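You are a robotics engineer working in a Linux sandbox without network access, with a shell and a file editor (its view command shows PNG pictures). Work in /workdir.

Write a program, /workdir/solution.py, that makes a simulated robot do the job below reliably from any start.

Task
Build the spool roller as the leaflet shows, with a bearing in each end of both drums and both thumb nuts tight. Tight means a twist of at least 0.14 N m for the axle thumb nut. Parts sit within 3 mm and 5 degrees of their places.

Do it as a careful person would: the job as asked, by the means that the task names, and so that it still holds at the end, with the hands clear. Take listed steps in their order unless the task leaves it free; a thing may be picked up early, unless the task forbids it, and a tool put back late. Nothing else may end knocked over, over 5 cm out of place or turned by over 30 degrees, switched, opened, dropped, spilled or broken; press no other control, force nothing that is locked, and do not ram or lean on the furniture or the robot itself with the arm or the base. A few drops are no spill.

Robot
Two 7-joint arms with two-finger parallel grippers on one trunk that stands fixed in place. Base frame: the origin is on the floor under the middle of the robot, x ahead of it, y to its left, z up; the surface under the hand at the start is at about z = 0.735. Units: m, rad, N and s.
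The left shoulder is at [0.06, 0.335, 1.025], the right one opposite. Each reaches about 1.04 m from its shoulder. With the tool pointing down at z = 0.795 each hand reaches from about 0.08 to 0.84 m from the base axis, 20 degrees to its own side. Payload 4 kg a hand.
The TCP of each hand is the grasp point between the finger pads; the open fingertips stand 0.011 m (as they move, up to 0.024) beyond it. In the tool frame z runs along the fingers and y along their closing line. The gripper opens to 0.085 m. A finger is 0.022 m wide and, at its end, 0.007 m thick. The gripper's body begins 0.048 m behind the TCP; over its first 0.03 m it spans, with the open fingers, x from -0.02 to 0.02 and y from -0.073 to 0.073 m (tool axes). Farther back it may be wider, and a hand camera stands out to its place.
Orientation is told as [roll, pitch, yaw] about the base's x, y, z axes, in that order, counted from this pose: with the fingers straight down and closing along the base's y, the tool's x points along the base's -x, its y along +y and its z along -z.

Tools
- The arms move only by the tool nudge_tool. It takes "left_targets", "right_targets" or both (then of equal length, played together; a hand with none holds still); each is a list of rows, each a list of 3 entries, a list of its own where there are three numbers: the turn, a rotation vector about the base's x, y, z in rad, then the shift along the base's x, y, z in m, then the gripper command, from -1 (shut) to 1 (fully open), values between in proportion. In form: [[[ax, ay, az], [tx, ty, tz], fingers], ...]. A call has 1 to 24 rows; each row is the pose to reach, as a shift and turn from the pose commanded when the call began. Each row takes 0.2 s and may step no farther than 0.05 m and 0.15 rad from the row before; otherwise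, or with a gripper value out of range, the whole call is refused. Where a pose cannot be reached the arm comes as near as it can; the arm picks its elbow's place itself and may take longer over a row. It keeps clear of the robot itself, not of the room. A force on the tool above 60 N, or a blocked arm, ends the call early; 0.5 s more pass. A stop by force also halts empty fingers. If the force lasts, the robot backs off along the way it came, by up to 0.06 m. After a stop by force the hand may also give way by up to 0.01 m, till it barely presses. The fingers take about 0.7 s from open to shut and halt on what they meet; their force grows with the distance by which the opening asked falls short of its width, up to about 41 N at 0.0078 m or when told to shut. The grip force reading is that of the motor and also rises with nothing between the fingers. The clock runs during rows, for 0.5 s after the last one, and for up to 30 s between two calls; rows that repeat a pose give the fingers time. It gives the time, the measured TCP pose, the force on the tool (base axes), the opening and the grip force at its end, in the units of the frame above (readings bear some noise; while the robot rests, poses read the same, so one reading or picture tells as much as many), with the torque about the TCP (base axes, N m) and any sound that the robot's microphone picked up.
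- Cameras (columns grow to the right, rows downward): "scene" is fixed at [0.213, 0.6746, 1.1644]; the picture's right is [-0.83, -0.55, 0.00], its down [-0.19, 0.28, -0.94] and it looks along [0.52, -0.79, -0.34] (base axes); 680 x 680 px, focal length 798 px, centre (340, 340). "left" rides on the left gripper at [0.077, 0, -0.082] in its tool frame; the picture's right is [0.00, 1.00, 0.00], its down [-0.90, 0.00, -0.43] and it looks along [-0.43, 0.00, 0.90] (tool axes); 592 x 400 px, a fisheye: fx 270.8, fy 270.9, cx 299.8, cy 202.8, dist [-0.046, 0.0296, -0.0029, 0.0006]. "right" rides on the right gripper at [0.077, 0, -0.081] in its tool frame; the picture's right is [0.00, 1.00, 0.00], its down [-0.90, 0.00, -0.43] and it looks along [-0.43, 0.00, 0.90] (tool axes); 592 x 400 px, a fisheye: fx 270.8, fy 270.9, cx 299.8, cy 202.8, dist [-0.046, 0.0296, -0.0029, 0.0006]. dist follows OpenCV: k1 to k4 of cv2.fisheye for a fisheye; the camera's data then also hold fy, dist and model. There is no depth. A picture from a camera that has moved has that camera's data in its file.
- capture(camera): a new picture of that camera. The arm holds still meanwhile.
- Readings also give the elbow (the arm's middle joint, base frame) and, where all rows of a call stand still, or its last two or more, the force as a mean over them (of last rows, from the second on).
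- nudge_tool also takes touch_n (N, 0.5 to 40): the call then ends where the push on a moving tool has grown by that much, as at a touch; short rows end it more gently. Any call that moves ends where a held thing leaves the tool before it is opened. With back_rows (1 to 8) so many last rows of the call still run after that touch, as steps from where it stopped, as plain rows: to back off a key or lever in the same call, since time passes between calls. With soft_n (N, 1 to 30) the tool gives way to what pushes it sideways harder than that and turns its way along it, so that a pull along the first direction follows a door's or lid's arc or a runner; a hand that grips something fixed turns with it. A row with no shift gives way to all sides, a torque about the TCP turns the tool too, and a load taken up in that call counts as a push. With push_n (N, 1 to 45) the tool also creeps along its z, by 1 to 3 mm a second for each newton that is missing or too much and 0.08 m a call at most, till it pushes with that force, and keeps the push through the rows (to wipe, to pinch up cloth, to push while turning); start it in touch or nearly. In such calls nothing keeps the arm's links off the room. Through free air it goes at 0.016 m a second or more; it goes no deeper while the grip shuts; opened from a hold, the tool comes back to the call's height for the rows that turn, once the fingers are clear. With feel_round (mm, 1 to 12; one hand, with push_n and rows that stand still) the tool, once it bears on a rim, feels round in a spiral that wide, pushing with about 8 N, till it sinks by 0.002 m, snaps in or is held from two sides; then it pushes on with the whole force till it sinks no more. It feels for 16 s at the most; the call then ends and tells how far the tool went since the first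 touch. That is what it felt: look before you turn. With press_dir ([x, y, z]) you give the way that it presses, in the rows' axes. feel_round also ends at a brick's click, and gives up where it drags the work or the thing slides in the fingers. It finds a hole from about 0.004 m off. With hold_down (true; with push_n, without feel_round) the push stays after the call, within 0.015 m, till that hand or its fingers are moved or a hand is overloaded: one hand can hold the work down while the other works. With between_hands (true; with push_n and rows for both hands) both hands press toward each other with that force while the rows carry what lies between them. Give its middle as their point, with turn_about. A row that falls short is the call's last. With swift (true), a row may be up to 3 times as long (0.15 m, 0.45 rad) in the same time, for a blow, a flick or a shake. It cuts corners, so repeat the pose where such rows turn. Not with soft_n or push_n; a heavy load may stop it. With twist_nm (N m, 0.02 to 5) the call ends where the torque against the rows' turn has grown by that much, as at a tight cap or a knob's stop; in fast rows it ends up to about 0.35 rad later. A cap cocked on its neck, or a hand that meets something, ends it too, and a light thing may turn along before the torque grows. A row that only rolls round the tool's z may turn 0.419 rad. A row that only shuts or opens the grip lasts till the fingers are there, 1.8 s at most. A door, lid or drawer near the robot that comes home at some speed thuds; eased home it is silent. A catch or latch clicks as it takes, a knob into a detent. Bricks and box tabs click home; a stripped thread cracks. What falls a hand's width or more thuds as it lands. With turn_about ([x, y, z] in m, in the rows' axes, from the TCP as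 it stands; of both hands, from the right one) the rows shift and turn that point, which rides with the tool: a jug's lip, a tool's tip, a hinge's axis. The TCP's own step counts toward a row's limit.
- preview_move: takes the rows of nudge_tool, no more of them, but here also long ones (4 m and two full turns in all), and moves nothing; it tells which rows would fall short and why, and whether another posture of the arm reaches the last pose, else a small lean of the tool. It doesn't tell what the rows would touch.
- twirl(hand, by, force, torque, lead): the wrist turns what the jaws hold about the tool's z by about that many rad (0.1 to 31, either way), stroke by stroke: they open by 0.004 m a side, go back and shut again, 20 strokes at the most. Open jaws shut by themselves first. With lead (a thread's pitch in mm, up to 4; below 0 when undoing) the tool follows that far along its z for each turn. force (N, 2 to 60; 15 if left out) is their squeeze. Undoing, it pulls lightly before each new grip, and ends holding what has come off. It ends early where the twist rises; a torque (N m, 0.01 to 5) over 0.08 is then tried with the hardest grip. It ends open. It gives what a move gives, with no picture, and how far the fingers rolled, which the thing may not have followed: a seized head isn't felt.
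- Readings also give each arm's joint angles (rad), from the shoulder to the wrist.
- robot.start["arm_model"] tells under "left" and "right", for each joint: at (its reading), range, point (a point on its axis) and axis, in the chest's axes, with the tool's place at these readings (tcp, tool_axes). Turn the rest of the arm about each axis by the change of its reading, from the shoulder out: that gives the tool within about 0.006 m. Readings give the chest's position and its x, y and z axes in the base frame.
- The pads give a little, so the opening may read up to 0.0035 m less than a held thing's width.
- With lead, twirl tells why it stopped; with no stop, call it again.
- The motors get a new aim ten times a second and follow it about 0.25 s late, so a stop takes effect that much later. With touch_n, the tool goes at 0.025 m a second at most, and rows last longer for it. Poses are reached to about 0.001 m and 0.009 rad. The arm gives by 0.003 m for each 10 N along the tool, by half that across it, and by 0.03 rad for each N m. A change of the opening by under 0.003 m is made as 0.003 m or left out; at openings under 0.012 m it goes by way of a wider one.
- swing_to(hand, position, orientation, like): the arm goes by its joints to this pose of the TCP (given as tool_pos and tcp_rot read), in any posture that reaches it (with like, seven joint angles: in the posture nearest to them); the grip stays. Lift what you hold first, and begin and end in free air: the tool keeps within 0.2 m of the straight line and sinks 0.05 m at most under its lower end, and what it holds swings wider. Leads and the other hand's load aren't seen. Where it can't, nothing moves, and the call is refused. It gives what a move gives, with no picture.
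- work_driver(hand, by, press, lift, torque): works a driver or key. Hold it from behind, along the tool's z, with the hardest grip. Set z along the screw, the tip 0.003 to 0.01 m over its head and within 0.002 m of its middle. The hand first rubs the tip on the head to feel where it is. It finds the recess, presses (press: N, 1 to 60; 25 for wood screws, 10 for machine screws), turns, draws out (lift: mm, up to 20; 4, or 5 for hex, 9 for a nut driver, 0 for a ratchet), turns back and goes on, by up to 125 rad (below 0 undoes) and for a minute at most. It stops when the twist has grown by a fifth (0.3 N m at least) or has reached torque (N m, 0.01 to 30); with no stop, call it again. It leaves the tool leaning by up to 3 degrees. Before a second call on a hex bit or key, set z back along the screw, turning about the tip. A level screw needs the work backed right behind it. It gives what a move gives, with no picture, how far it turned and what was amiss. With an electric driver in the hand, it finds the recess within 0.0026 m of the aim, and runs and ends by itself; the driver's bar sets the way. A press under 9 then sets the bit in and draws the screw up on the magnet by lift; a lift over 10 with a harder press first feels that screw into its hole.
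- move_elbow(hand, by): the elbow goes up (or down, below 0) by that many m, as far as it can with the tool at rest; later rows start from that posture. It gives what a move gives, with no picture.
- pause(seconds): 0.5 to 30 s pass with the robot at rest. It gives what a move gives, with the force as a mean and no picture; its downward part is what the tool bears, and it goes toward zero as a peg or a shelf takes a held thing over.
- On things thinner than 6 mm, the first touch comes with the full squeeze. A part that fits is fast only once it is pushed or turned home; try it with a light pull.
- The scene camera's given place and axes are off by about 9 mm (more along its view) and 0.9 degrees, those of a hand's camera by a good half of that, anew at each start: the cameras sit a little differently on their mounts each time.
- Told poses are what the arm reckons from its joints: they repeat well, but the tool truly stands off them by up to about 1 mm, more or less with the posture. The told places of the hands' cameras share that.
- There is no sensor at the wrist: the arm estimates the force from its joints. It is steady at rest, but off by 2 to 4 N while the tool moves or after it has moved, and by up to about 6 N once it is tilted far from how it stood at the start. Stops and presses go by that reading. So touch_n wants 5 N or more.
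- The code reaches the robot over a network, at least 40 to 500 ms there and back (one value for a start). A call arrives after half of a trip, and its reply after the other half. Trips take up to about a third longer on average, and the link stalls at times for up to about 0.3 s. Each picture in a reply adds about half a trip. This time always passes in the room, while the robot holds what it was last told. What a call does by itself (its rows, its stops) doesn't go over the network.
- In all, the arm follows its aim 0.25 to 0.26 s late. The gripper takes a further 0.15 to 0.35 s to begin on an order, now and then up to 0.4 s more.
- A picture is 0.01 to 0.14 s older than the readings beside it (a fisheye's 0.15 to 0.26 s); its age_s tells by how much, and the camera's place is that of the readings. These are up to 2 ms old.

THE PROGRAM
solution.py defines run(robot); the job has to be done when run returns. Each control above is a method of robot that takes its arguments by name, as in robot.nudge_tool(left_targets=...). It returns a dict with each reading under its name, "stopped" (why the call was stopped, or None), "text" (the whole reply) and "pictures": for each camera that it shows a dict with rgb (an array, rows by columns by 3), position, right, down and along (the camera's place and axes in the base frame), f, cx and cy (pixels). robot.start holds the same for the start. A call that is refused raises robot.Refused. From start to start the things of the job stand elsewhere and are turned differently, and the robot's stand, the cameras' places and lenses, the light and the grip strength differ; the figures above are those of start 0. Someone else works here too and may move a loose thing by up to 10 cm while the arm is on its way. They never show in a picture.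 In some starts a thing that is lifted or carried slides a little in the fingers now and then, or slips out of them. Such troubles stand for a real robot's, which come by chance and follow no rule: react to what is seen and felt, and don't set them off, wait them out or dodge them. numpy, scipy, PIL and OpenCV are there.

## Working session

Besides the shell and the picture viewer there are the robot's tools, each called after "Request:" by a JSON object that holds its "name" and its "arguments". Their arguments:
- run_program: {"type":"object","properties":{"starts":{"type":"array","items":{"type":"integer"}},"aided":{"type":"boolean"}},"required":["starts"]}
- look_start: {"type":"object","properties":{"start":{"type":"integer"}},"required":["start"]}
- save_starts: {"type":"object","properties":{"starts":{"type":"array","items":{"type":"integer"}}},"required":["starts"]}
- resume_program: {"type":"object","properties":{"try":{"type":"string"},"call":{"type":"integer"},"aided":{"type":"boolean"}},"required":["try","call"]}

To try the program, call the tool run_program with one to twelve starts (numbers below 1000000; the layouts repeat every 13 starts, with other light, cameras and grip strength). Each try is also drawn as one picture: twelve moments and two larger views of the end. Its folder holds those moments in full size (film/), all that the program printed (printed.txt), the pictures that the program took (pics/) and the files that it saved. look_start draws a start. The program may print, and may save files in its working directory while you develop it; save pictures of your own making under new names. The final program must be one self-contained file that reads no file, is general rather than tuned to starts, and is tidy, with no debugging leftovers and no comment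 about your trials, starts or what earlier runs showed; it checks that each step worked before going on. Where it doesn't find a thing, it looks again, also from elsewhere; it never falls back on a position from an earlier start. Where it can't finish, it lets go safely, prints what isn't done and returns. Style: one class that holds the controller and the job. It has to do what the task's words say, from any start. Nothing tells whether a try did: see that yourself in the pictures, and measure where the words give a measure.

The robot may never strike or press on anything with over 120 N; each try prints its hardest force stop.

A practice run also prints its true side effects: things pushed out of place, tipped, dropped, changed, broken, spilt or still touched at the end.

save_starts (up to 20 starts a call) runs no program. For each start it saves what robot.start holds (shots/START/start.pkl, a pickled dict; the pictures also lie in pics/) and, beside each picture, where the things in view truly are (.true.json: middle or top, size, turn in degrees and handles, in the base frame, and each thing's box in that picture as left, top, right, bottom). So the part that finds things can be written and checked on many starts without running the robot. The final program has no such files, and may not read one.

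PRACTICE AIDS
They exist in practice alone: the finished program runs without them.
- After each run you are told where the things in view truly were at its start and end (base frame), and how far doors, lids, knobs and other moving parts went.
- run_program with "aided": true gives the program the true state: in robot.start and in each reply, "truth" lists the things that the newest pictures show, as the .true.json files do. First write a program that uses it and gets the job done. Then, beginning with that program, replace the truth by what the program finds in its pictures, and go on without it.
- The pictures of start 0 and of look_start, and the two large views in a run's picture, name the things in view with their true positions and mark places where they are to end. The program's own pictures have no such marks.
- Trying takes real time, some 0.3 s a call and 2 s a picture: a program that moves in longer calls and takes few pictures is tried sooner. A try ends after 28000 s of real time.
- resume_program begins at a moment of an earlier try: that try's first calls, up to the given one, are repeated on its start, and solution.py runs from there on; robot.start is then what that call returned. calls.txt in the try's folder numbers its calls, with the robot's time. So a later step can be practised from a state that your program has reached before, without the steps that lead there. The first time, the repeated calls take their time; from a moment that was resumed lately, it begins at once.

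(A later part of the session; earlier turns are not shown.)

```bash
cd /workdir; cat -n src/e_builder.py | sed -n 420,830p
```

```text
   420	
   421	        spots = np.array(list(product(np.arange(0.46, 0.75, 0.02), np.arange(-0.3, 0.31, 0.02), [BOARD])))
   422	        size, solids = np.linalg.norm(part.solids[:, :6], axis=1).max(), self.obstacles(part)
   423	        floors = floor_under(self.board, spots[:, None] + circle(size + 15 * MM, 8)[0])
   424	        room = distances(spots, np.vstack([solids[2:], self.bad_spots])).min(1) - size
   425	        reaches = {hand: np.linalg.norm((spots - SHOULDER[hand])[:, :2], axis=1) for hand in HANDS}
   426	        costs = np.maximum(*reaches.values()) + 5 * np.maximum(0.06 - room, 0)
   427	        costs[(np.ptp(floors, axis=1) > 0) | (np.min([reaches[hand] for hand in hands], 0) > 0.68)] = np.inf
   428	        spots[:, 2] = floors[:, 0] + (part.radius if lean == 90 else part.height / 2)
   429	        poses = [pose for spot in spots[np.argsort(costs)[:24:3]] for pose in spun(spot, lean)]
   430	        return list(filter(easy, poses)) or poses if lean == 90 else poses
   431	
   432	    def set_down(self, hand, goals):
   433	        part = self.held[hand]
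   434	        cost, pose = self.plan_placing(hand, part, part.grip, goals, part.hold)
   435	        if pose is None:
   436	            raise RuntimeError(f"there is no place to put the {part.kind} down")
   437	        self.travel(hand, raised(pose, self.body(hand)))
   438	        self.feel(hand, shifted(pose, -1 * MM * UP), 6)
   439	        if self.tool(hand)[2, 3] > pose[2, 3] + max(15 * MM, part.height / 2):
   440	            self.bad_spots = np.vstack([self.bad_spots, placed(part.solids, pose @ np.linalg.inv(part.grip))])
   441	            raise RuntimeError(f"the {part.kind} met something as it was put down")
   442	        self.release(hand)
   443	        self.rise(hand)
   444	        self.find_again(part, part.pose)
   445	
   446	    def put_back(self):
   447	        for hand, part in self.held.items():
   448	            if part is not None:
   449	                self.set_down(hand, self.free_spots(part, 90 * round(tilt_of(part.pose) / 90)))
   450	
   451	    def plan_rearranging(self, parts, hands):
   452	        """A move to where the hands take a part more easily, as far the right way up as one grip can turn it."""
   453	        kind = parts[0].kind
   454	        ways = [(lean, None) for lean in {"nut": (0, 90, 180), "loose cheek": (0,)}.get(kind, (0, 180, 90))]
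   455	        for lean, hold in ways + [(0, hold) for hold in SPARE_HOLDS[kind]]:
   456	            moves = [self.plan_move([part], self.free_spots(part, lean, hands), TURNING_TILTS, HANDS, hold) for part in parts]
   457	            if any(moves):
   458	                return min(filter(None, moves), key=lambda move: move.cost)
   459	        return None
   460	
   461	    def shove(self, part, hands):
   462	        """Pushes a part that no hand can take along with the fingertips, if it can to where one can."""
   463	        lay, others, choices = part.pose, self.obstacles(part)[1:], []
   464	        for (start, shift, after), hand in product(pushes(part), HANDS):
   465	            start[2] = floor_under(self.board, np.array([start, start + shift])).max() + 2 * MM
   466	            solids = np.vstack([self.obstacles()] + [placed(others, frame(-share * shift)) for share in (0.33, 0.67, 1)])
   467	            poses = [pose for back in (8 * MM, 16 * MM)
   468	                     for pose in fingertips_at(start - back * unit(shift), 0.008, heading(shift) + np.arange(90, 271, 15))]
   469	            cost, pose = cheapest(hand, poses, hand_balls(0.008), solids,
   470	                                  lambda pose: strain(hand, shifted(pose, shift)) + self.failures(pose))
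   471	            room = clearance(copy_of(part, pose=after), others[1:])
   472	            if pose is not None:
   473	                jams = room < -2 * MM and near(lay, after, 1)
   474	                cost += 200 * np.hypot(*(after[:2, 3] - (0.55, 0))) - 100 * np.clip(room, 0, 0.04) + 30 * jams
   475	                choices.append(SimpleNamespace(cost=cost, hand=hand, pose=pose, shift=shift, after=after))
   476	        if not choices:
   477	            raise RuntimeError(f"no hand can reach the {part.kind}")
   478	        choices.sort(key=lambda push: push.cost)
   479	        for push in choices[:8] + choices[:1]:
   480	            part.pose = push.after
   481	            if self.plan_rearranging([part], hands):
   482	                break
   483	        part.pose, hand, self.opening[push.hand] = lay, push.hand, 0.008
   484	        self.failed.append(push.pose)
   485	        self.travel(hand, raised(push.pose, self.body(hand)))
   486	        self.approach(hand, push.pose, part.kind)
   487	        self.feel(hand, shifted(push.pose, push.shift), 8)
   488	        self.follow(hand, [shifted(self.aim[hand], -0.2 * push.shift)])
   489	        self.rise(hand)
   490	        self.find_again(part, push.after)
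   491	
   492	    def rearrange(self, parts, hands):
   493	        move = self.plan_rearranging(parts, hands)
   494	        if move:
   495	            self.pick(move)
   496	            self.set_down(move.hand, move.goals)
   497	        else:
   498	            self.shove(parts[0], hands)
   499	
   500	    def lies_ready(self, part):
   501	        return (is_level(part.pose) and (part.kind != "nut" or part.pose[2, 2] > 0)
   502	                and abs(rest_gap(part, self.board, all_solids(self.things(part)))) < 3 * MM)
   503	
   504	    def fetch(self, seat, goals, tilts, hands=HANDS):
   505	        """Takes a part for the seat, first any that is in the way, in a grip that can bring it to a goal."""
   506	        for hand in hands:
   507	            if self.held[hand] is not None:
   508	                return hand
   509	        self.put_back()
   510	        parts = [part for part in self.loose_parts() if part.kind == seat.kind]
   511	        parts = [part for part in parts if clearance(part, all_solids([self.base])) < 20 * MM] or parts
   512	        if not parts:
   513	            raise RuntimeError(f"no {seat.kind} is to be seen")
   514	        for _ in range(6):
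   515	            move = self.plan_move(list(filter(self.lies_ready, parts)), goals, tilts, hands)
   516	            if move:
   517	                self.pick(move)
   518	                return move.hand
   519	            self.rearrange(parts, hands)
   520	        raise RuntimeError(f"no grip brings a {seat.kind} to its place")
   521	
   522	    # ------------------------------------------------------------ fitting parts
   523	
   524	    def seat_poses(self, seat, azimuths=AZIMUTHS, lift=0.0):
   525	        pose = self.base.pose @ frame(seat.place + lift * UP)
   526	        return [pose] if seat.kind == "loose cheek" else spun(pose[:3, 3], 0, azimuths)
   527	
   528	    def fitting_pose(self, hand, goals):
   529	        part = self.held[hand]
   530	        cost, pose = self.plan_placing(hand, part, part.grip, goals, part.hold)
   531	        if pose is None:
   532	            raise RuntimeError(f"the {part.kind} can't be brought to its place in this grip")
   533	        return pose
   534	
   535	    def sight(self, hand, above):
   536	        """A look from beside the pose, from where the hand and its load hide least of the roller."""
   537	        def hiddenness(pose):
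   538	            view = SimpleNamespace(picture=self.cameras[hand], pose=pose @ self.mount[hand])
   539	            mine = np.vstack([hand_solids(self.width(hand)), placed(part.solids, np.linalg.inv(part.grip))])
   540	            return 10 * (1 - unhidden(view, outline, np.vstack([placed(mine, pose), other])).mean())
   541	
   542	        part, other = self.held[hand], self.hand_in_place(OTHER[hand])
   543	        outline = apply(self.base.pose, self.base.edges[::5, :3])
   544	        poses = [above] + [shifted(above, offset) for offset in circle(45 * MM, 8)[0]]
   545	        cost, pose = cheapest(hand, poses, self.body(hand), np.vstack([self.obstacles(), other]), hiddenness)
   546	        self.travel(hand, above if pose is None else pose)
   547	        return self.look(hand)
   548	
   549	    def line_up(self, hand, goals):
   550	        """Measures the held part and the roller in one picture; gives the pose at which to let the part go."""
   551	        view = self.sight(hand, raised(self.fitting_pose(hand, goals()), self.body(hand)))
   552	        self.measure(self.base, view)
   553	        self.measure_held(hand, view)
   554	        return self.fitting_pose(hand, goals())
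   555	
   556	    def lower_onto_axle(self, hand, seat, goals):
   557	        """Just above the axle's tip, the arm's lag is made up for; a part that lands on the tip is tried again."""
   558	        part = self.held[hand]
   559	        for offset in [np.zeros(3), np.zeros(3), *circle(1.2 * MM, 3)[0]]:
   560	            pose = shifted(self.line_up(hand, goals), offset)
   561	            self.travel(hand, raised(pose, self.body(hand)))
   562	            tip = apply(self.base.pose, AXLE_TIP * MM * UP)[2] + part.height / 2
   563	            released = (pose @ np.linalg.inv(part.grip))[2, 3]
   564	            poised = shifted(pose, (tip + 4 * MM - released) * UP)
   565	            if self.feel(hand, poised, 6):
   566	                lag = twist_between(self.tool(hand), poised) * (1, 1, 0, 1, 1, 1)
   567	                last = shifted(pose, -3 * MM * UP * (released < goals()[0][2, 3] + 0.2 * MM))
   568	                if not self.follow(hand, [nudged(poised, lag), nudged(last, lag)], touch_n=6):
   569	                    self.feel(hand, nudged(last, lag), 6)
   570	            if part.pose[2, 3] < released + max(1.5 * MM, 0.4 * (tip - released)):
   571	                seat.part = part
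   572	                return
   573	            if part.pose[2, 3] > tip + 1 * MM:
   574	                part.grip = np.linalg.inv(shifted(part.pose, (tip - part.pose[2, 3]) * UP)) @ self.tool(hand)
   575	            self.rise(hand)
   576	        raise RuntimeError(f"the {part.kind} doesn't go onto its axle")
   577	
   578	    def is_home(self, seat, pose):
   579	        return pose[2, 3] < self.base.pose[2, 3] + seat.place[2] + 2.2 * MM
   580	
   581	    def check_seat(self, seat):
   582	        """True if the seat's part is home; if it isn't on its axle at all, it counts as lost."""
   583	        seat.part.pose = self.base.pose @ frame(seat.place)
   584	        pose = self.search_axle(seat, seat.part)
   585	        if pose is None:
   586	            self.forget(seat.part)
   587	            seat.part = None
   588	            raise RuntimeError(f"the {seat.kind} isn't on its axle")
   589	        seat.part.pose = pose
   590	        return self.is_home(seat, pose)
   591	
   592	    def join(self, seat):
   593	        self.base.solids = np.vstack([self.base.solids, placed(seat.part.solids, frame(seat.place))])
   594	        self.base.edges = np.vstack([self.base.edges, placed_edges(seat.part.edges, frame(seat.place))])
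   595	        self.parts = [part for part in self.parts if part is not seat.part]
   596	        seat.done = True
   597	
   598	    def press_home(self, seat):
   599	        """Presses a part that has stuck on its axle down with the fingertips."""
   600	        part, solids = seat.part, self.obstacles(seat.part)
   601	        opening = 0.022 if part.kind == "drum" else 0.013
   602	        top = part.pose[:3, 3] + (part.height / 2 + 2 * MM) * UP
   603	        choices = [(*cheapest(hand, fingertips_at(top, opening), hand_balls(opening), solids), hand) for hand in HANDS]
   604	        cost, pose, hand = min(choices, key=lambda choice: choice[0])
   605	        if pose is None:
   606	            raise RuntimeError(f"no hand can press the {part.kind} home")
   607	        self.opening[hand] = opening
   608	        self.travel(hand, raised(pose, self.body(hand)))
   609	        depth = part.pose[2, 3] - self.seat_poses(seat)[0][2, 3] + 8 * MM
   610	        self.feel(hand, shifted(pose, -depth * UP), 12)
   611	        self.rise(hand)
   612	
   613	    def fit_plain_part(self, seat):
   614	        if seat.part is None:
   615	            hand = self.fetch(seat, self.seat_poses(seat), FITTING_TILTS[seat.kind])
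   616	            self.lower_onto_axle(hand, seat, lambda: self.seat_poses(seat))
   617	            self.release(hand)
   618	            self.rise(hand)
   619	        for may_press in (True, True, False):
   620	            if self.check_seat(seat):
   621	                return
   622	            if may_press:
   623	                self.press_home(seat)
   624	        seat.part = None
   625	        raise RuntimeError(f"the {seat.kind} sticks on its axle and has to be fitted anew")
   626	
   627	    # ------------------------------------------------------------ the thumb nuts
   628	
   629	    def plan_stroke(self, seat):
   630	        """The hand, its tilt and grip, and the azimuths, clockwise, through which it can turn the nut."""
   631	        home = self.seat_poses(seat)[0]
   632	        hand = "left" if home[1, 3] > self.base.pose[1, 3] else "right"
   633	        balls, solids, strokes = hand_balls(0.036), self.obstacles(seat.part), []
   634	        facing = heading(home[:3, 3] - SHOULDER[hand])
   635	        for tilt in (0, 12, 20, 28):
   636	            cost, grip = design_grip(HOLDS["nut"], pointing(0, tilt), [(home, home[2, 3] - 7.5 * MM)])
   637	            load = [self.load_balls(MODELS["nut"], grip)]
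   638	            azimuths = [facing + swing for swing in range(150, -151, -STROKE_STEP)]
   639	            usable = [np.isfinite(cheapest(hand, [pose @ grip], balls, solids, load=load)[0])
   640	                      for pose in self.seat_poses(seat, azimuths)]
   641	            runs = [[azimuth for azimuth, _ in run] for good, run in groupby(zip(azimuths, usable), lambda pair: pair[1]) if good]
   642	            strokes += [SimpleNamespace(hand=hand, tilt=tilt, grip=grip, azimuths=run) for run in runs if len(run) > 5]
   643	        if not strokes:
   644	            raise RuntimeError("no hand can turn the nut where the roller stands")
   645	        return max(strokes, key=lambda stroke: 10 * len(stroke.azimuths) - stroke.tilt)
   646	
   647	    def steady(self, seat, stroke):
   648	        """Holds the drum on the other axle, clear of the hand that turns, and keeps it from drifting."""
   649	        hand = OTHER[stroke.hand]
   650	        self.opening[hand] = 0.056
   651	        middle = apply(self.base.pose, (-seat.place[0], 0, 35 * MM))
   652	        swept = [placed(hand_solids(0.036), pose @ stroke.grip) for pose in self.seat_poses(seat, stroke.azimuths[::3])]
   653	        poses = [frame(middle, pointing(azimuth, tilt)) @ frame((0, 0, -12 * MM))
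   654	                 for azimuth, tilt in product(AZIMUTHS, (50, 58, 66))]
   655	        balls = np.vstack([hand_balls(0.038), hand_balls(0.056)])
   656	        cost, pose = cheapest(hand, poses, balls, np.vstack([self.obstacles()] + swept), straight=True)
   657	        if pose is None:
   658	            raise RuntimeError("no hand can hold the roller")
   659	        self.travel(hand, raised(pose, balls, -pose[:3, 2]))
   660	        grip = np.linalg.inv(self.base.pose) @ pose
   661	        self.measure(self.base, self.look(hand))
   662	        pose = self.base.pose @ grip
   663	        self.follow(hand, [raised(pose, balls, -pose[:3, 2])])
   664	        self.steadying = hand
   665	        self.approach(hand, pose, "drum")
   666	        self.grasp(hand, 30 * MM, "drum")
   667	        drift = apply(self.base.pose, -seat.place) - apply(self.workplace, -seat.place)
   668	        self.follow(hand, [shifted(pose, -drift)])
   669	        self.base.pose = shifted(self.base.pose, -drift)
   670	
   671	    def stop_steadying(self):
   672	        hand = self.steadying
   673	        if hand is not None:
   674	            self.set_fingers(hand, 0.056)
   675	            self.rise(hand, -self.aim[hand][:3, 2])
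   676	            self.steadying = None
   677	
   678	    def twists(self, hand, unloaded):
   679	        """The twist on the nut, as the turning hand feels it and as the steadying hand does."""
   680	        holder = OTHER[hand]
   681	        push = np.subtract(self.reading[holder + "_force"], unloaded[holder + "_force"])
   682	        lever = self.tool(holder)[:3, 3] - self.tool(hand)[:3, 3]
   683	        return self.reading[hand + "_torque"][2] - unloaded[hand + "_torque"][2], -np.cross(lever, push)[2]
   684	
   685	    def turn_nut(self, hand, nut, grip, azimuths):
   686	        """Turns the nut in the fingers through the azimuths, following its thread; False if it resists."""
   687	        unloaded, home = self.reading, self.base.pose[2, 3] + STEPS[-1][3] * MM
   688	        for first in range(1, len(azimuths), 4):
   689	            poses = []
   690	            for azimuth in azimuths[first:first + 4]:
   691	                nut.pose[2, 3] = max(nut.pose[2, 3] - PITCH * STROKE_STEP / 360, home)
   692	                poses += spun(nut.pose[:3, 3], 0, [azimuth])
   693	            arrived = self.follow(hand, [pose @ grip for pose in poses], twist_nm=0.6)
   694	            push = np.subtract(self.reading[hand + "_force"], unloaded[hand + "_force"])
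   695	            if not arrived or self.twists(hand, unloaded)[1] > 0.12 or np.hypot(*push[:2]) > 6:
   696	                return False
   697	        return True
   698	
   699	    def regrip_nut(self, seat, stroke, azimuth):
   700	        """Takes the nut anew at that azimuth, and keeps this end of the roller from drifting."""
   701	        hand, nut = stroke.hand, seat.part
   702	        if self.opening[hand] == 0:
   703	            self.set_fingers(hand, 0.036)
   704	        start = azimuth_of(hand, self.aim[hand])
   705	        azimuths = np.linspace(start, azimuth, 2 + int(abs(azimuth - start) / (7.5 if stroke.tilt else 22)))
   706	        poses = [pose @ stroke.grip for pose in spun(nut.pose[:3, 3], 0, azimuths)]
   707	        self.follow(hand, poses[:1])
   708	        if not self.follow(hand, poses[1:], turning=0.14 if stroke.tilt else 0.4):
   709	            raise RuntimeError(f"the {hand} hand can't turn back round the nut")
   710	        self.grasp(hand, HOLDS["nut"][2] * MM, "nut")
   711	        drift = (nut.pose[:3, 3] - apply(self.workplace, seat.place)) * (1, 1, 0)
   712	        nut.pose = shifted(nut.pose, -drift)
   713	        self.follow(hand, [shifted(poses[-1], -drift)])
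   714	
   715	    def tighten(self, seat, stroke):
   716	        """Turns the nut a little, the fingers closing across the roller, which bears that best; gives the twist."""
   717	        start = max(stroke.azimuths[:-4], key=lambda a: abs(leaning(a - 18, 0)[:, 0] @ self.base.pose[:3, 0]))
   718	        self.regrip_nut(seat, stroke, start)
   719	        unloaded, felt = self.reading, []
   720	        for pose in spun(seat.part.pose[:3, 3], 0, start - np.arange(3, 37, 3)):
   721	            self.follow(stroke.hand, [pose @ stroke.grip])
   722	            felt.append(np.mean(self.twists(stroke.hand, unloaded)))
   723	        return sorted(felt)[-3]
   724	
   725	    def start_nut(self, seat, stroke):
   726	        """Sets a nut on the axle's tip and gives it its first turn."""
   727	        def on_tip():
   728	            return self.seat_poses(seat, stroke.azimuths[:3], (AXLE_TIP + 7) * MM - seat.place[2])
   729	
   730	        for part in self.loose_parts():
   731	            self.find_again(part, part.pose)
   732	        hand = self.fetch(seat, on_tip(), {stroke.tilt: 0}, [stroke.hand])
   733	        self.steady(seat, stroke)
   734	        self.lower_onto_axle(hand, seat, on_tip)
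   735	        self.held[hand], seat.part.pose = None, on_tip()[0]
   736	        start = azimuth_of(hand, self.aim[hand])
   737	        self.turn_nut(hand, seat.part, seat.part.grip, [azimuth for azimuth in stroke.azimuths if azimuth < start + 5])
   738	
   739	    def return_to_nut(self, seat, stroke):
   740	        self.steady(seat, stroke)
   741	        self.opening[stroke.hand] = 0.036
   742	        seat.part.pose[:2, 3] = apply(self.base.pose, seat.place)[:2]
   743	        pose = spun(seat.part.pose[:3, 3], 0, stroke.azimuths[:1])[0] @ stroke.grip
   744	        self.travel(stroke.hand, raised(pose, self.body(stroke.hand)))
   745	        self.approach(stroke.hand, pose, "nut")
   746	
   747	    def fit_nut(self, seat):
   748	        stroke = self.plan_stroke(seat)
   749	        if seat.part is None:
   750	            self.start_nut(seat, stroke)
   751	        elif not (self.check_seat(seat) and seat.tight):
   752	            self.return_to_nut(seat, stroke)
   753	        else:
   754	            return
   755	        hand, nut, free, seat.tight = stroke.hand, seat.part, True, False
   756	        for _ in range(4 + 250 // len(stroke.azimuths)):
   757	            self.set_fingers(hand, 0.036)
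   758	            if seat.tight:
   759	                break
   760	            self.measure(self.base, self.look(hand))
   761	            nut.pose[:2, 3] = apply(self.base.pose, seat.place)[:2]
   762	            if free:
   763	                self.regrip_nut(seat, stroke, stroke.azimuths[0])
   764	                free = self.turn_nut(hand, nut, stroke.grip, stroke.azimuths)
   765	            else:
   766	                twist, free = self.tighten(seat, stroke), True
   767	                seat.tight = twist > 0.6 * TIGHT and (twist + self.tighten(seat, stroke)) / 2 > TIGHT
   768	        self.make_safe()
   769	        if not (self.check_seat(seat) and seat.tight):
   770	            raise RuntimeError("the nut isn't tight yet")
   771	
   772	    # ------------------------------------------------------------ the job
   773	
   774	    def make_safe(self):
   775	        """Lets go of the roller and leaves both hands above the parts."""
   776	        for hand in sorted(HANDS, key=lambda hand: hand == self.steadying):
   777	            if hand == self.steadying:
   778	                self.stop_steadying()
   779	                continue
   780	            if self.held[hand] is None and self.opening[hand] == 0:
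   781	                self.release(hand)
   782	            self.rise(hand)
   783	
   784	    def complete(self, seat):
   785	        troubles = []
   786	        while len(troubles) < 24 and max(map(troubles.count, troubles), default=0) < 7:
   787	            try:
   788	                self.make_safe()
   789	                if self.base.pose is not None:
   790	                    self.put_back()
   791	                self.take_stock(seat, afresh=len(troubles) % 3 == 2)
   792	                (self.fit_nut if seat.kind == "nut" else self.fit_plain_part)(seat)
   793	                self.join(seat)
   794	                return print(f"{seat.name}: in place")
   795	            except (RuntimeError, self.robot.Refused) as trouble:
   796	                print(f"{seat.name}: {trouble}")
   797	                troubles.append(str(trouble))
   798	        raise RuntimeError(f"gave up on the {seat.name}")
   799	
   800	    def build(self):
   801	        try:
   802	            self.survey()
   803	            for seat in self.seats:
   804	                self.complete(seat)
   805	        except (RuntimeError, self.robot.Refused) as trouble:
   806	            print(trouble)
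   807	        for _ in range(3):
   808	            try:
   809	                self.make_safe()
   810	                self.put_back()
   811	                for hand in HANDS:
   812	                    self.park(hand)
   813	                break
   814	            except (RuntimeError, self.robot.Refused) as trouble:
   815	                print(trouble)
   816	        missing = [seat.name for seat in self.seats if not seat.done]
   817	        print("Not done: " + ", ".join(missing) if missing else "The spool roller is built.")
   818	
   819	
   820	def run(robot):
   821	    RollerBuilder(robot).build()
```

```bash
cd /workdir; cat src/z_dev.py; cat rs.sh; cat ed.py; cat ev.sh; ls runs
```

```text
# ==== DEV ONLY ====
import pickle, sys, time, traceback, os
np.set_printoptions(suppress=True, precision=4, linewidth=220)
_LOG = open("dev.log", "w", buffering=1)
_SHOTS = []
_print = print
def _log(*a): _print(*a, file=_LOG)
def print(*a): _print(*a); _log("PRINT", *a)
def _ptxt(hand, T):
    az = azimuth_of(hand, T); d = turn(np.radians(az) * UP)[:, 0]
    return "%s az %.0f tilt %.0f" % (np.round(T[:3, 3], 4), az, np.degrees(np.arctan2(T[:3, 2] @ d, -T[2, 2])))
class Dev(RollerBuilder):
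    truth = None
    drop_due = False
    def follow(self, hand, poses, turning=0.14, **stops):
        goal = poses[-1] if poses else self.aim[hand]
        if self.drop_due and self.held[hand] is not None and sys._getframe(1).f_code.co_name == "go" and self.rng.uniform() < CHANCE and (not NEAR or sys._getframe(3).f_code.co_name == "sight"):
            self.drop_due -= 1; share = self.rng.choice([0, self.rng.uniform(), self.rng.uniform(), 1]); n = int(round(share * len(poses)))
            if NEAR:
                seat = next(s for s in self.seats if not s.done); P = (poses[-1] @ np.linalg.inv(self.held[hand].grip))[:3, 3]
                off = apply(self.base.pose, seat.place) - P + self.rng.uniform(-NEAR, NEAR, 3); off[2] = 0
                poses = poses + [shifted(poses[-1], off)]; goal = poses[-1]; n = len(poses)
            if poses[:n]: RollerBuilder.follow(self, hand, poses[:n])
            _log("    INJECTED DROP at", _ptxt(hand, self.aim[hand]), "share %.2f" % share)
            self.opening[hand] = self.width(hand) + 0.009
            RollerBuilder.follow(self, hand, (poses[n:] + [goal] * 5)[:5], 0.14)
            self.opening[hand] = 0
            poses = [self.aim[hand]] * 4
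        try:
            return RollerBuilder.follow(self, hand, poses, turning, **stops)
        finally:
            r = self.reading; e = twist_between(goal, self.tool(hand))
            _log("  %6.1f %-9s %s %s err %s %.3f w %.1f f %.0f F %s Tz %.2f %s %s" % (r["time"], sys._getframe(1 + (sys._getframe(1).f_code.co_name == "feel")).f_code.co_name[:9], hand[0], _ptxt(hand, self.tool(hand)), np.round(e[:3] * 1e3, 1), np.linalg.norm(e[3:]), self.width(hand) * 1e3, r[hand + "_finger_force"], r[hand + "_force"], r[hand + "_torque"][2],
                 (r["stopped"] or "")[:110], {k: v for k, v in r.items() if not k.startswith(("left", "right", "chest")) and k not in ("text", "time", "stopped", "truth", "pictures", "arm_model")} or ""))
    def look(self, hand):
        self.note(self.robot.pause(seconds=0.5))
        r = self.robot.capture(camera=hand); self.truth = r.get("truth")
        v = self.view_of(r["pictures"][hand], self.tool(hand) @ self.mount[hand])
        _SHOTS.append(dict(view=v, hand=hand, truth=self.truth, things=[copy_of(t) for t in self.things()], board=self.board.pose, tool=self.tool(hand), mount=self.mount[hand]))
        _log("  look #%d %s (%s) elbow %s q %s" % (len(_SHOTS) - 1, hand, sys._getframe(1).f_code.co_name, self.reading[hand + "_elbow"], self.reading[hand + "_joint angles"]))
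        return v
    def vs_truth(self, thing):
        names = {"bearing": "drum bearing", "drum": "roller drum", "nut": "axle thumb nut"}
        c = [t for t in self.truth or [] if t["name"] == names.get(thing.kind, thing.kind)]
        if not c or thing.pose is None: return ""
        p = apply(thing.pose, (0, -0.004 * (thing.colour == ORANGE), 0.0445 * (thing.kind == "axle cheek")))
        t = min(c, key=lambda t: np.linalg.norm(p - t["centre"]))
        return "TRUE err %s tilt %s yaw %s" % (np.round((p - t["centre"]) * 1e3, 1), t["tilt"], t["yaw"])
    def show(self, tag, thing, before=None):
        if thing.pose is None: return _log("    ", tag, thing.kind, None)
        d = "" if before is None else "moved %s %s" % (np.round(twist_between(before, thing.pose)[:3] * 1e3, 1), np.round(np.degrees(twist_between(before, thing.pose)[3:]), 1))
        _log("    %s %s match %.2f at %s lean %.1f yaw %.1f %s %s" % (tag, thing.kind, thing.match, np.round(thing.pose[:3, 3], 4), tilt_of(thing.pose), heading(thing.pose[:3, 0]), d, self.vs_truth(thing)))
    def refit(self, thing, view, reaches, **changes):
        t = RollerBuilder.refit(self, thing, view, reaches, **changes); self.trials.append(t); return t
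    trials = []
    def measure(self, thing, view):
        before = thing.pose; _SHOTS[-1]["things"] = [copy_of(t) for t in self.things()]
        try: RollerBuilder.measure(self, thing, view); _SHOTS[-1]["things"] = [copy_of(t) for t in self.things()]
        finally: self.show("measure" if thing.pose is not None else "MISSED", self.trials[-1], before)
    def measure_held(self, hand, view):
        part = self.held[hand]; before = part.pose
        try: RollerBuilder.measure_held(self, hand, view); _SHOTS[-1]["things"] = [copy_of(t) for t in self.things()]
        finally:
            for t in self.trials[-2:]: self.show("held" if t.pose is part.pose else " (no)", t, before)
    def adopt(self, thing, found):
        RollerBuilder.adopt(self, thing, found); thing.match = found.match; self.show("adopt", thing)
    def search_axle(self, seat, part):
        pose = RollerBuilder.search_axle(self, seat, part)
        n = len(np.arange(0, (AXLE_TIP + 12) * MM - seat.place[2], 4 * MM))
        self.show("roller", self.trials[-n - 1])
        self.show("seat %s" % (None if pose is None else self.is_home(seat, pose)), max(self.trials[-n:], key=evidence), self.base.pose @ frame(seat.place))
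        _SHOTS[-1]["things"] = [copy_of(t) for t in self.things()]
        return pose
    def plan_move(self, parts, goals, tilts, hands=HANDS, rough_hold=None):
        t = time.process_time(); m = RollerBuilder.plan_move(self, parts, goals, tilts, hands, rough_hold)
        _log("    plan %.1fs to lean %.0f%s" % (time.process_time() - t, tilt_of(goals[0]), " ROUGH" * bool(rough_hold)), m and ("%s %s cost %.2f %s point %s" % (m.part.kind, m.hand, m.cost, _ptxt(m.hand, m.pick), np.round(apply(np.linalg.inv(m.grip), np.multiply(m.hold[0], MM)) * 1e3, 1))))
        return m
    def plan_stroke(self, seat):
        s = RollerBuilder.plan_stroke(self, seat); _log("    stroke", s.hand, s.tilt, round(s.azimuths[0]), round(s.azimuths[-1])); return s
    def twists(self, hand, unloaded):
        t = RollerBuilder.twists(self, hand, unloaded); _log("    twists %.2f %.2f" % t); return t
    def shove(self, part, hands):
        _log("    DRAG", part.kind, np.round(part.pose[:3, 3], 4)); RollerBuilder.shove(self, part, hands)
    def press_home(self, seat):
        _log("    PRESS plan"); RollerBuilder.press_home(self, seat)
    def unwind(self, hand):
        _log("    UNWIND", hand, self.reading[hand + "_joint angles"])
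        RollerBuilder.unwind(self, hand); _log("    UNWOUND", _ptxt(hand, self.tool(hand)), self.reading[hand + "_joint angles"], self.reading["stopped"])
    def complete(self, seat):
        if seat.done: return
        _log("==", seat.name)
        if not RESUME:
            self.note(self.robot.pause(seconds=0.5))
            pickle.dump({k: v for k, v in vars(self).items() if k not in ("robot", "rng")}, open("state_%s.pkl" % seat.name.replace(" ", "_"), "wb"))
            _log("STATE", seat.name, self.reading["time"])
        if not hasattr(self, "rng"): self.rng = np.random.default_rng(SEED + int(self.cameras["scene"]["rgb"].sum()) % 100000)
        self.drop_due = DROPS.count(seat.kind)
        if seat.name == STOP_AT: raise RuntimeError("dev stop")
        if not seat.done: RollerBuilder.complete(self, seat)
    def survey(self):
        if not RESUME: RollerBuilder.survey(self)
STOP_AT = None
DROPS, SEED, RESUME, CHANCE, NEAR = (), 0, None, 0.55, 0
def run(robot):
    if RESUME:
        b = Dev.__new__(Dev); b.__dict__.update(pickle.load(open(RESUME, "rb"))); b.robot = robot; b.failed = []
        _log("RESUMED", b.reading["time"], robot.start["time"])
    else: b = Dev(robot)
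    try: b.build()
    except Exception:
        _log(traceback.format_exc()); _print(traceback.format_exc()[-700:])
    finally:
        _log("END", b.reading["time"], "cpu", time.process_time())
        for s in _SHOTS: s["view"].picture = {k: v for k, v in s["view"].picture.items()}
        pickle.dump(_SHOTS, open("shots.pkl", "wb"))
#!/bin/bash
# rs.sh run "seat name" ['extra']  : builds a resuming program and tells the call number
t=$(grep "STATE $2 " runs/$1/dev.log | awk '{print $NF}')
./build.sh "RESUME='/workdir/runs/$1/state_${2// /_}.pkl'; $3"
grep -E " $t s pause" runs/$1/calls.txt
def sub(path, old, new):
    s=open(path).read(); assert s.count(old)==1,(path,old,s.count(old)); open(path,'w').write(s.replace(old,new))
A='src/a_geometry.py'; V='src/b_vision.py'; B='src/e_builder.py'; C='src/c_finding.py'; D='src/d_planning.py'; Z='src/z_dev.py'
#!/bin/bash
# ev.sh run : events only
r=${1:-$(ls runs | tail -1)}; grep -E "PRINT|plan|adopt|MISS|INJ|UNW|DRAG|Error|seat " runs/$r/dev.log | sed -E 's/ +/ /g; s/\[ /[/g' | uniq | cut -c1-${W:-150} | head -${2:-45}
002_start10
003_start10
005_start10
006_start10
007_start10
008_start10
009_start10
010_start10
011_start10
012_start26
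012_start27
012_start30
012_start32
012_start33
012_start37
013_start0
013_start10
014_start13
014_start23
014_start24
014_start4
015_start13
015_start23
016_start13
016_start23
017_start13
017_start17
017_start19
017_start20
018_start17
018_start18
018_start20
018_start24
019_start18
019_start20
019_start24
020_start17
020_start18
020_start20
021_start40
021_start41
021_start42
021_start47
021_start48
021_start51
022_start47
023_start40
024_start40
025_start40
026_start40
027_start40
028_start56
028_start60
029_start60
030_start101
030_start102
030_start103
030_start104
030_start105
030_start106
030_start107
030_start108
031_start102
```

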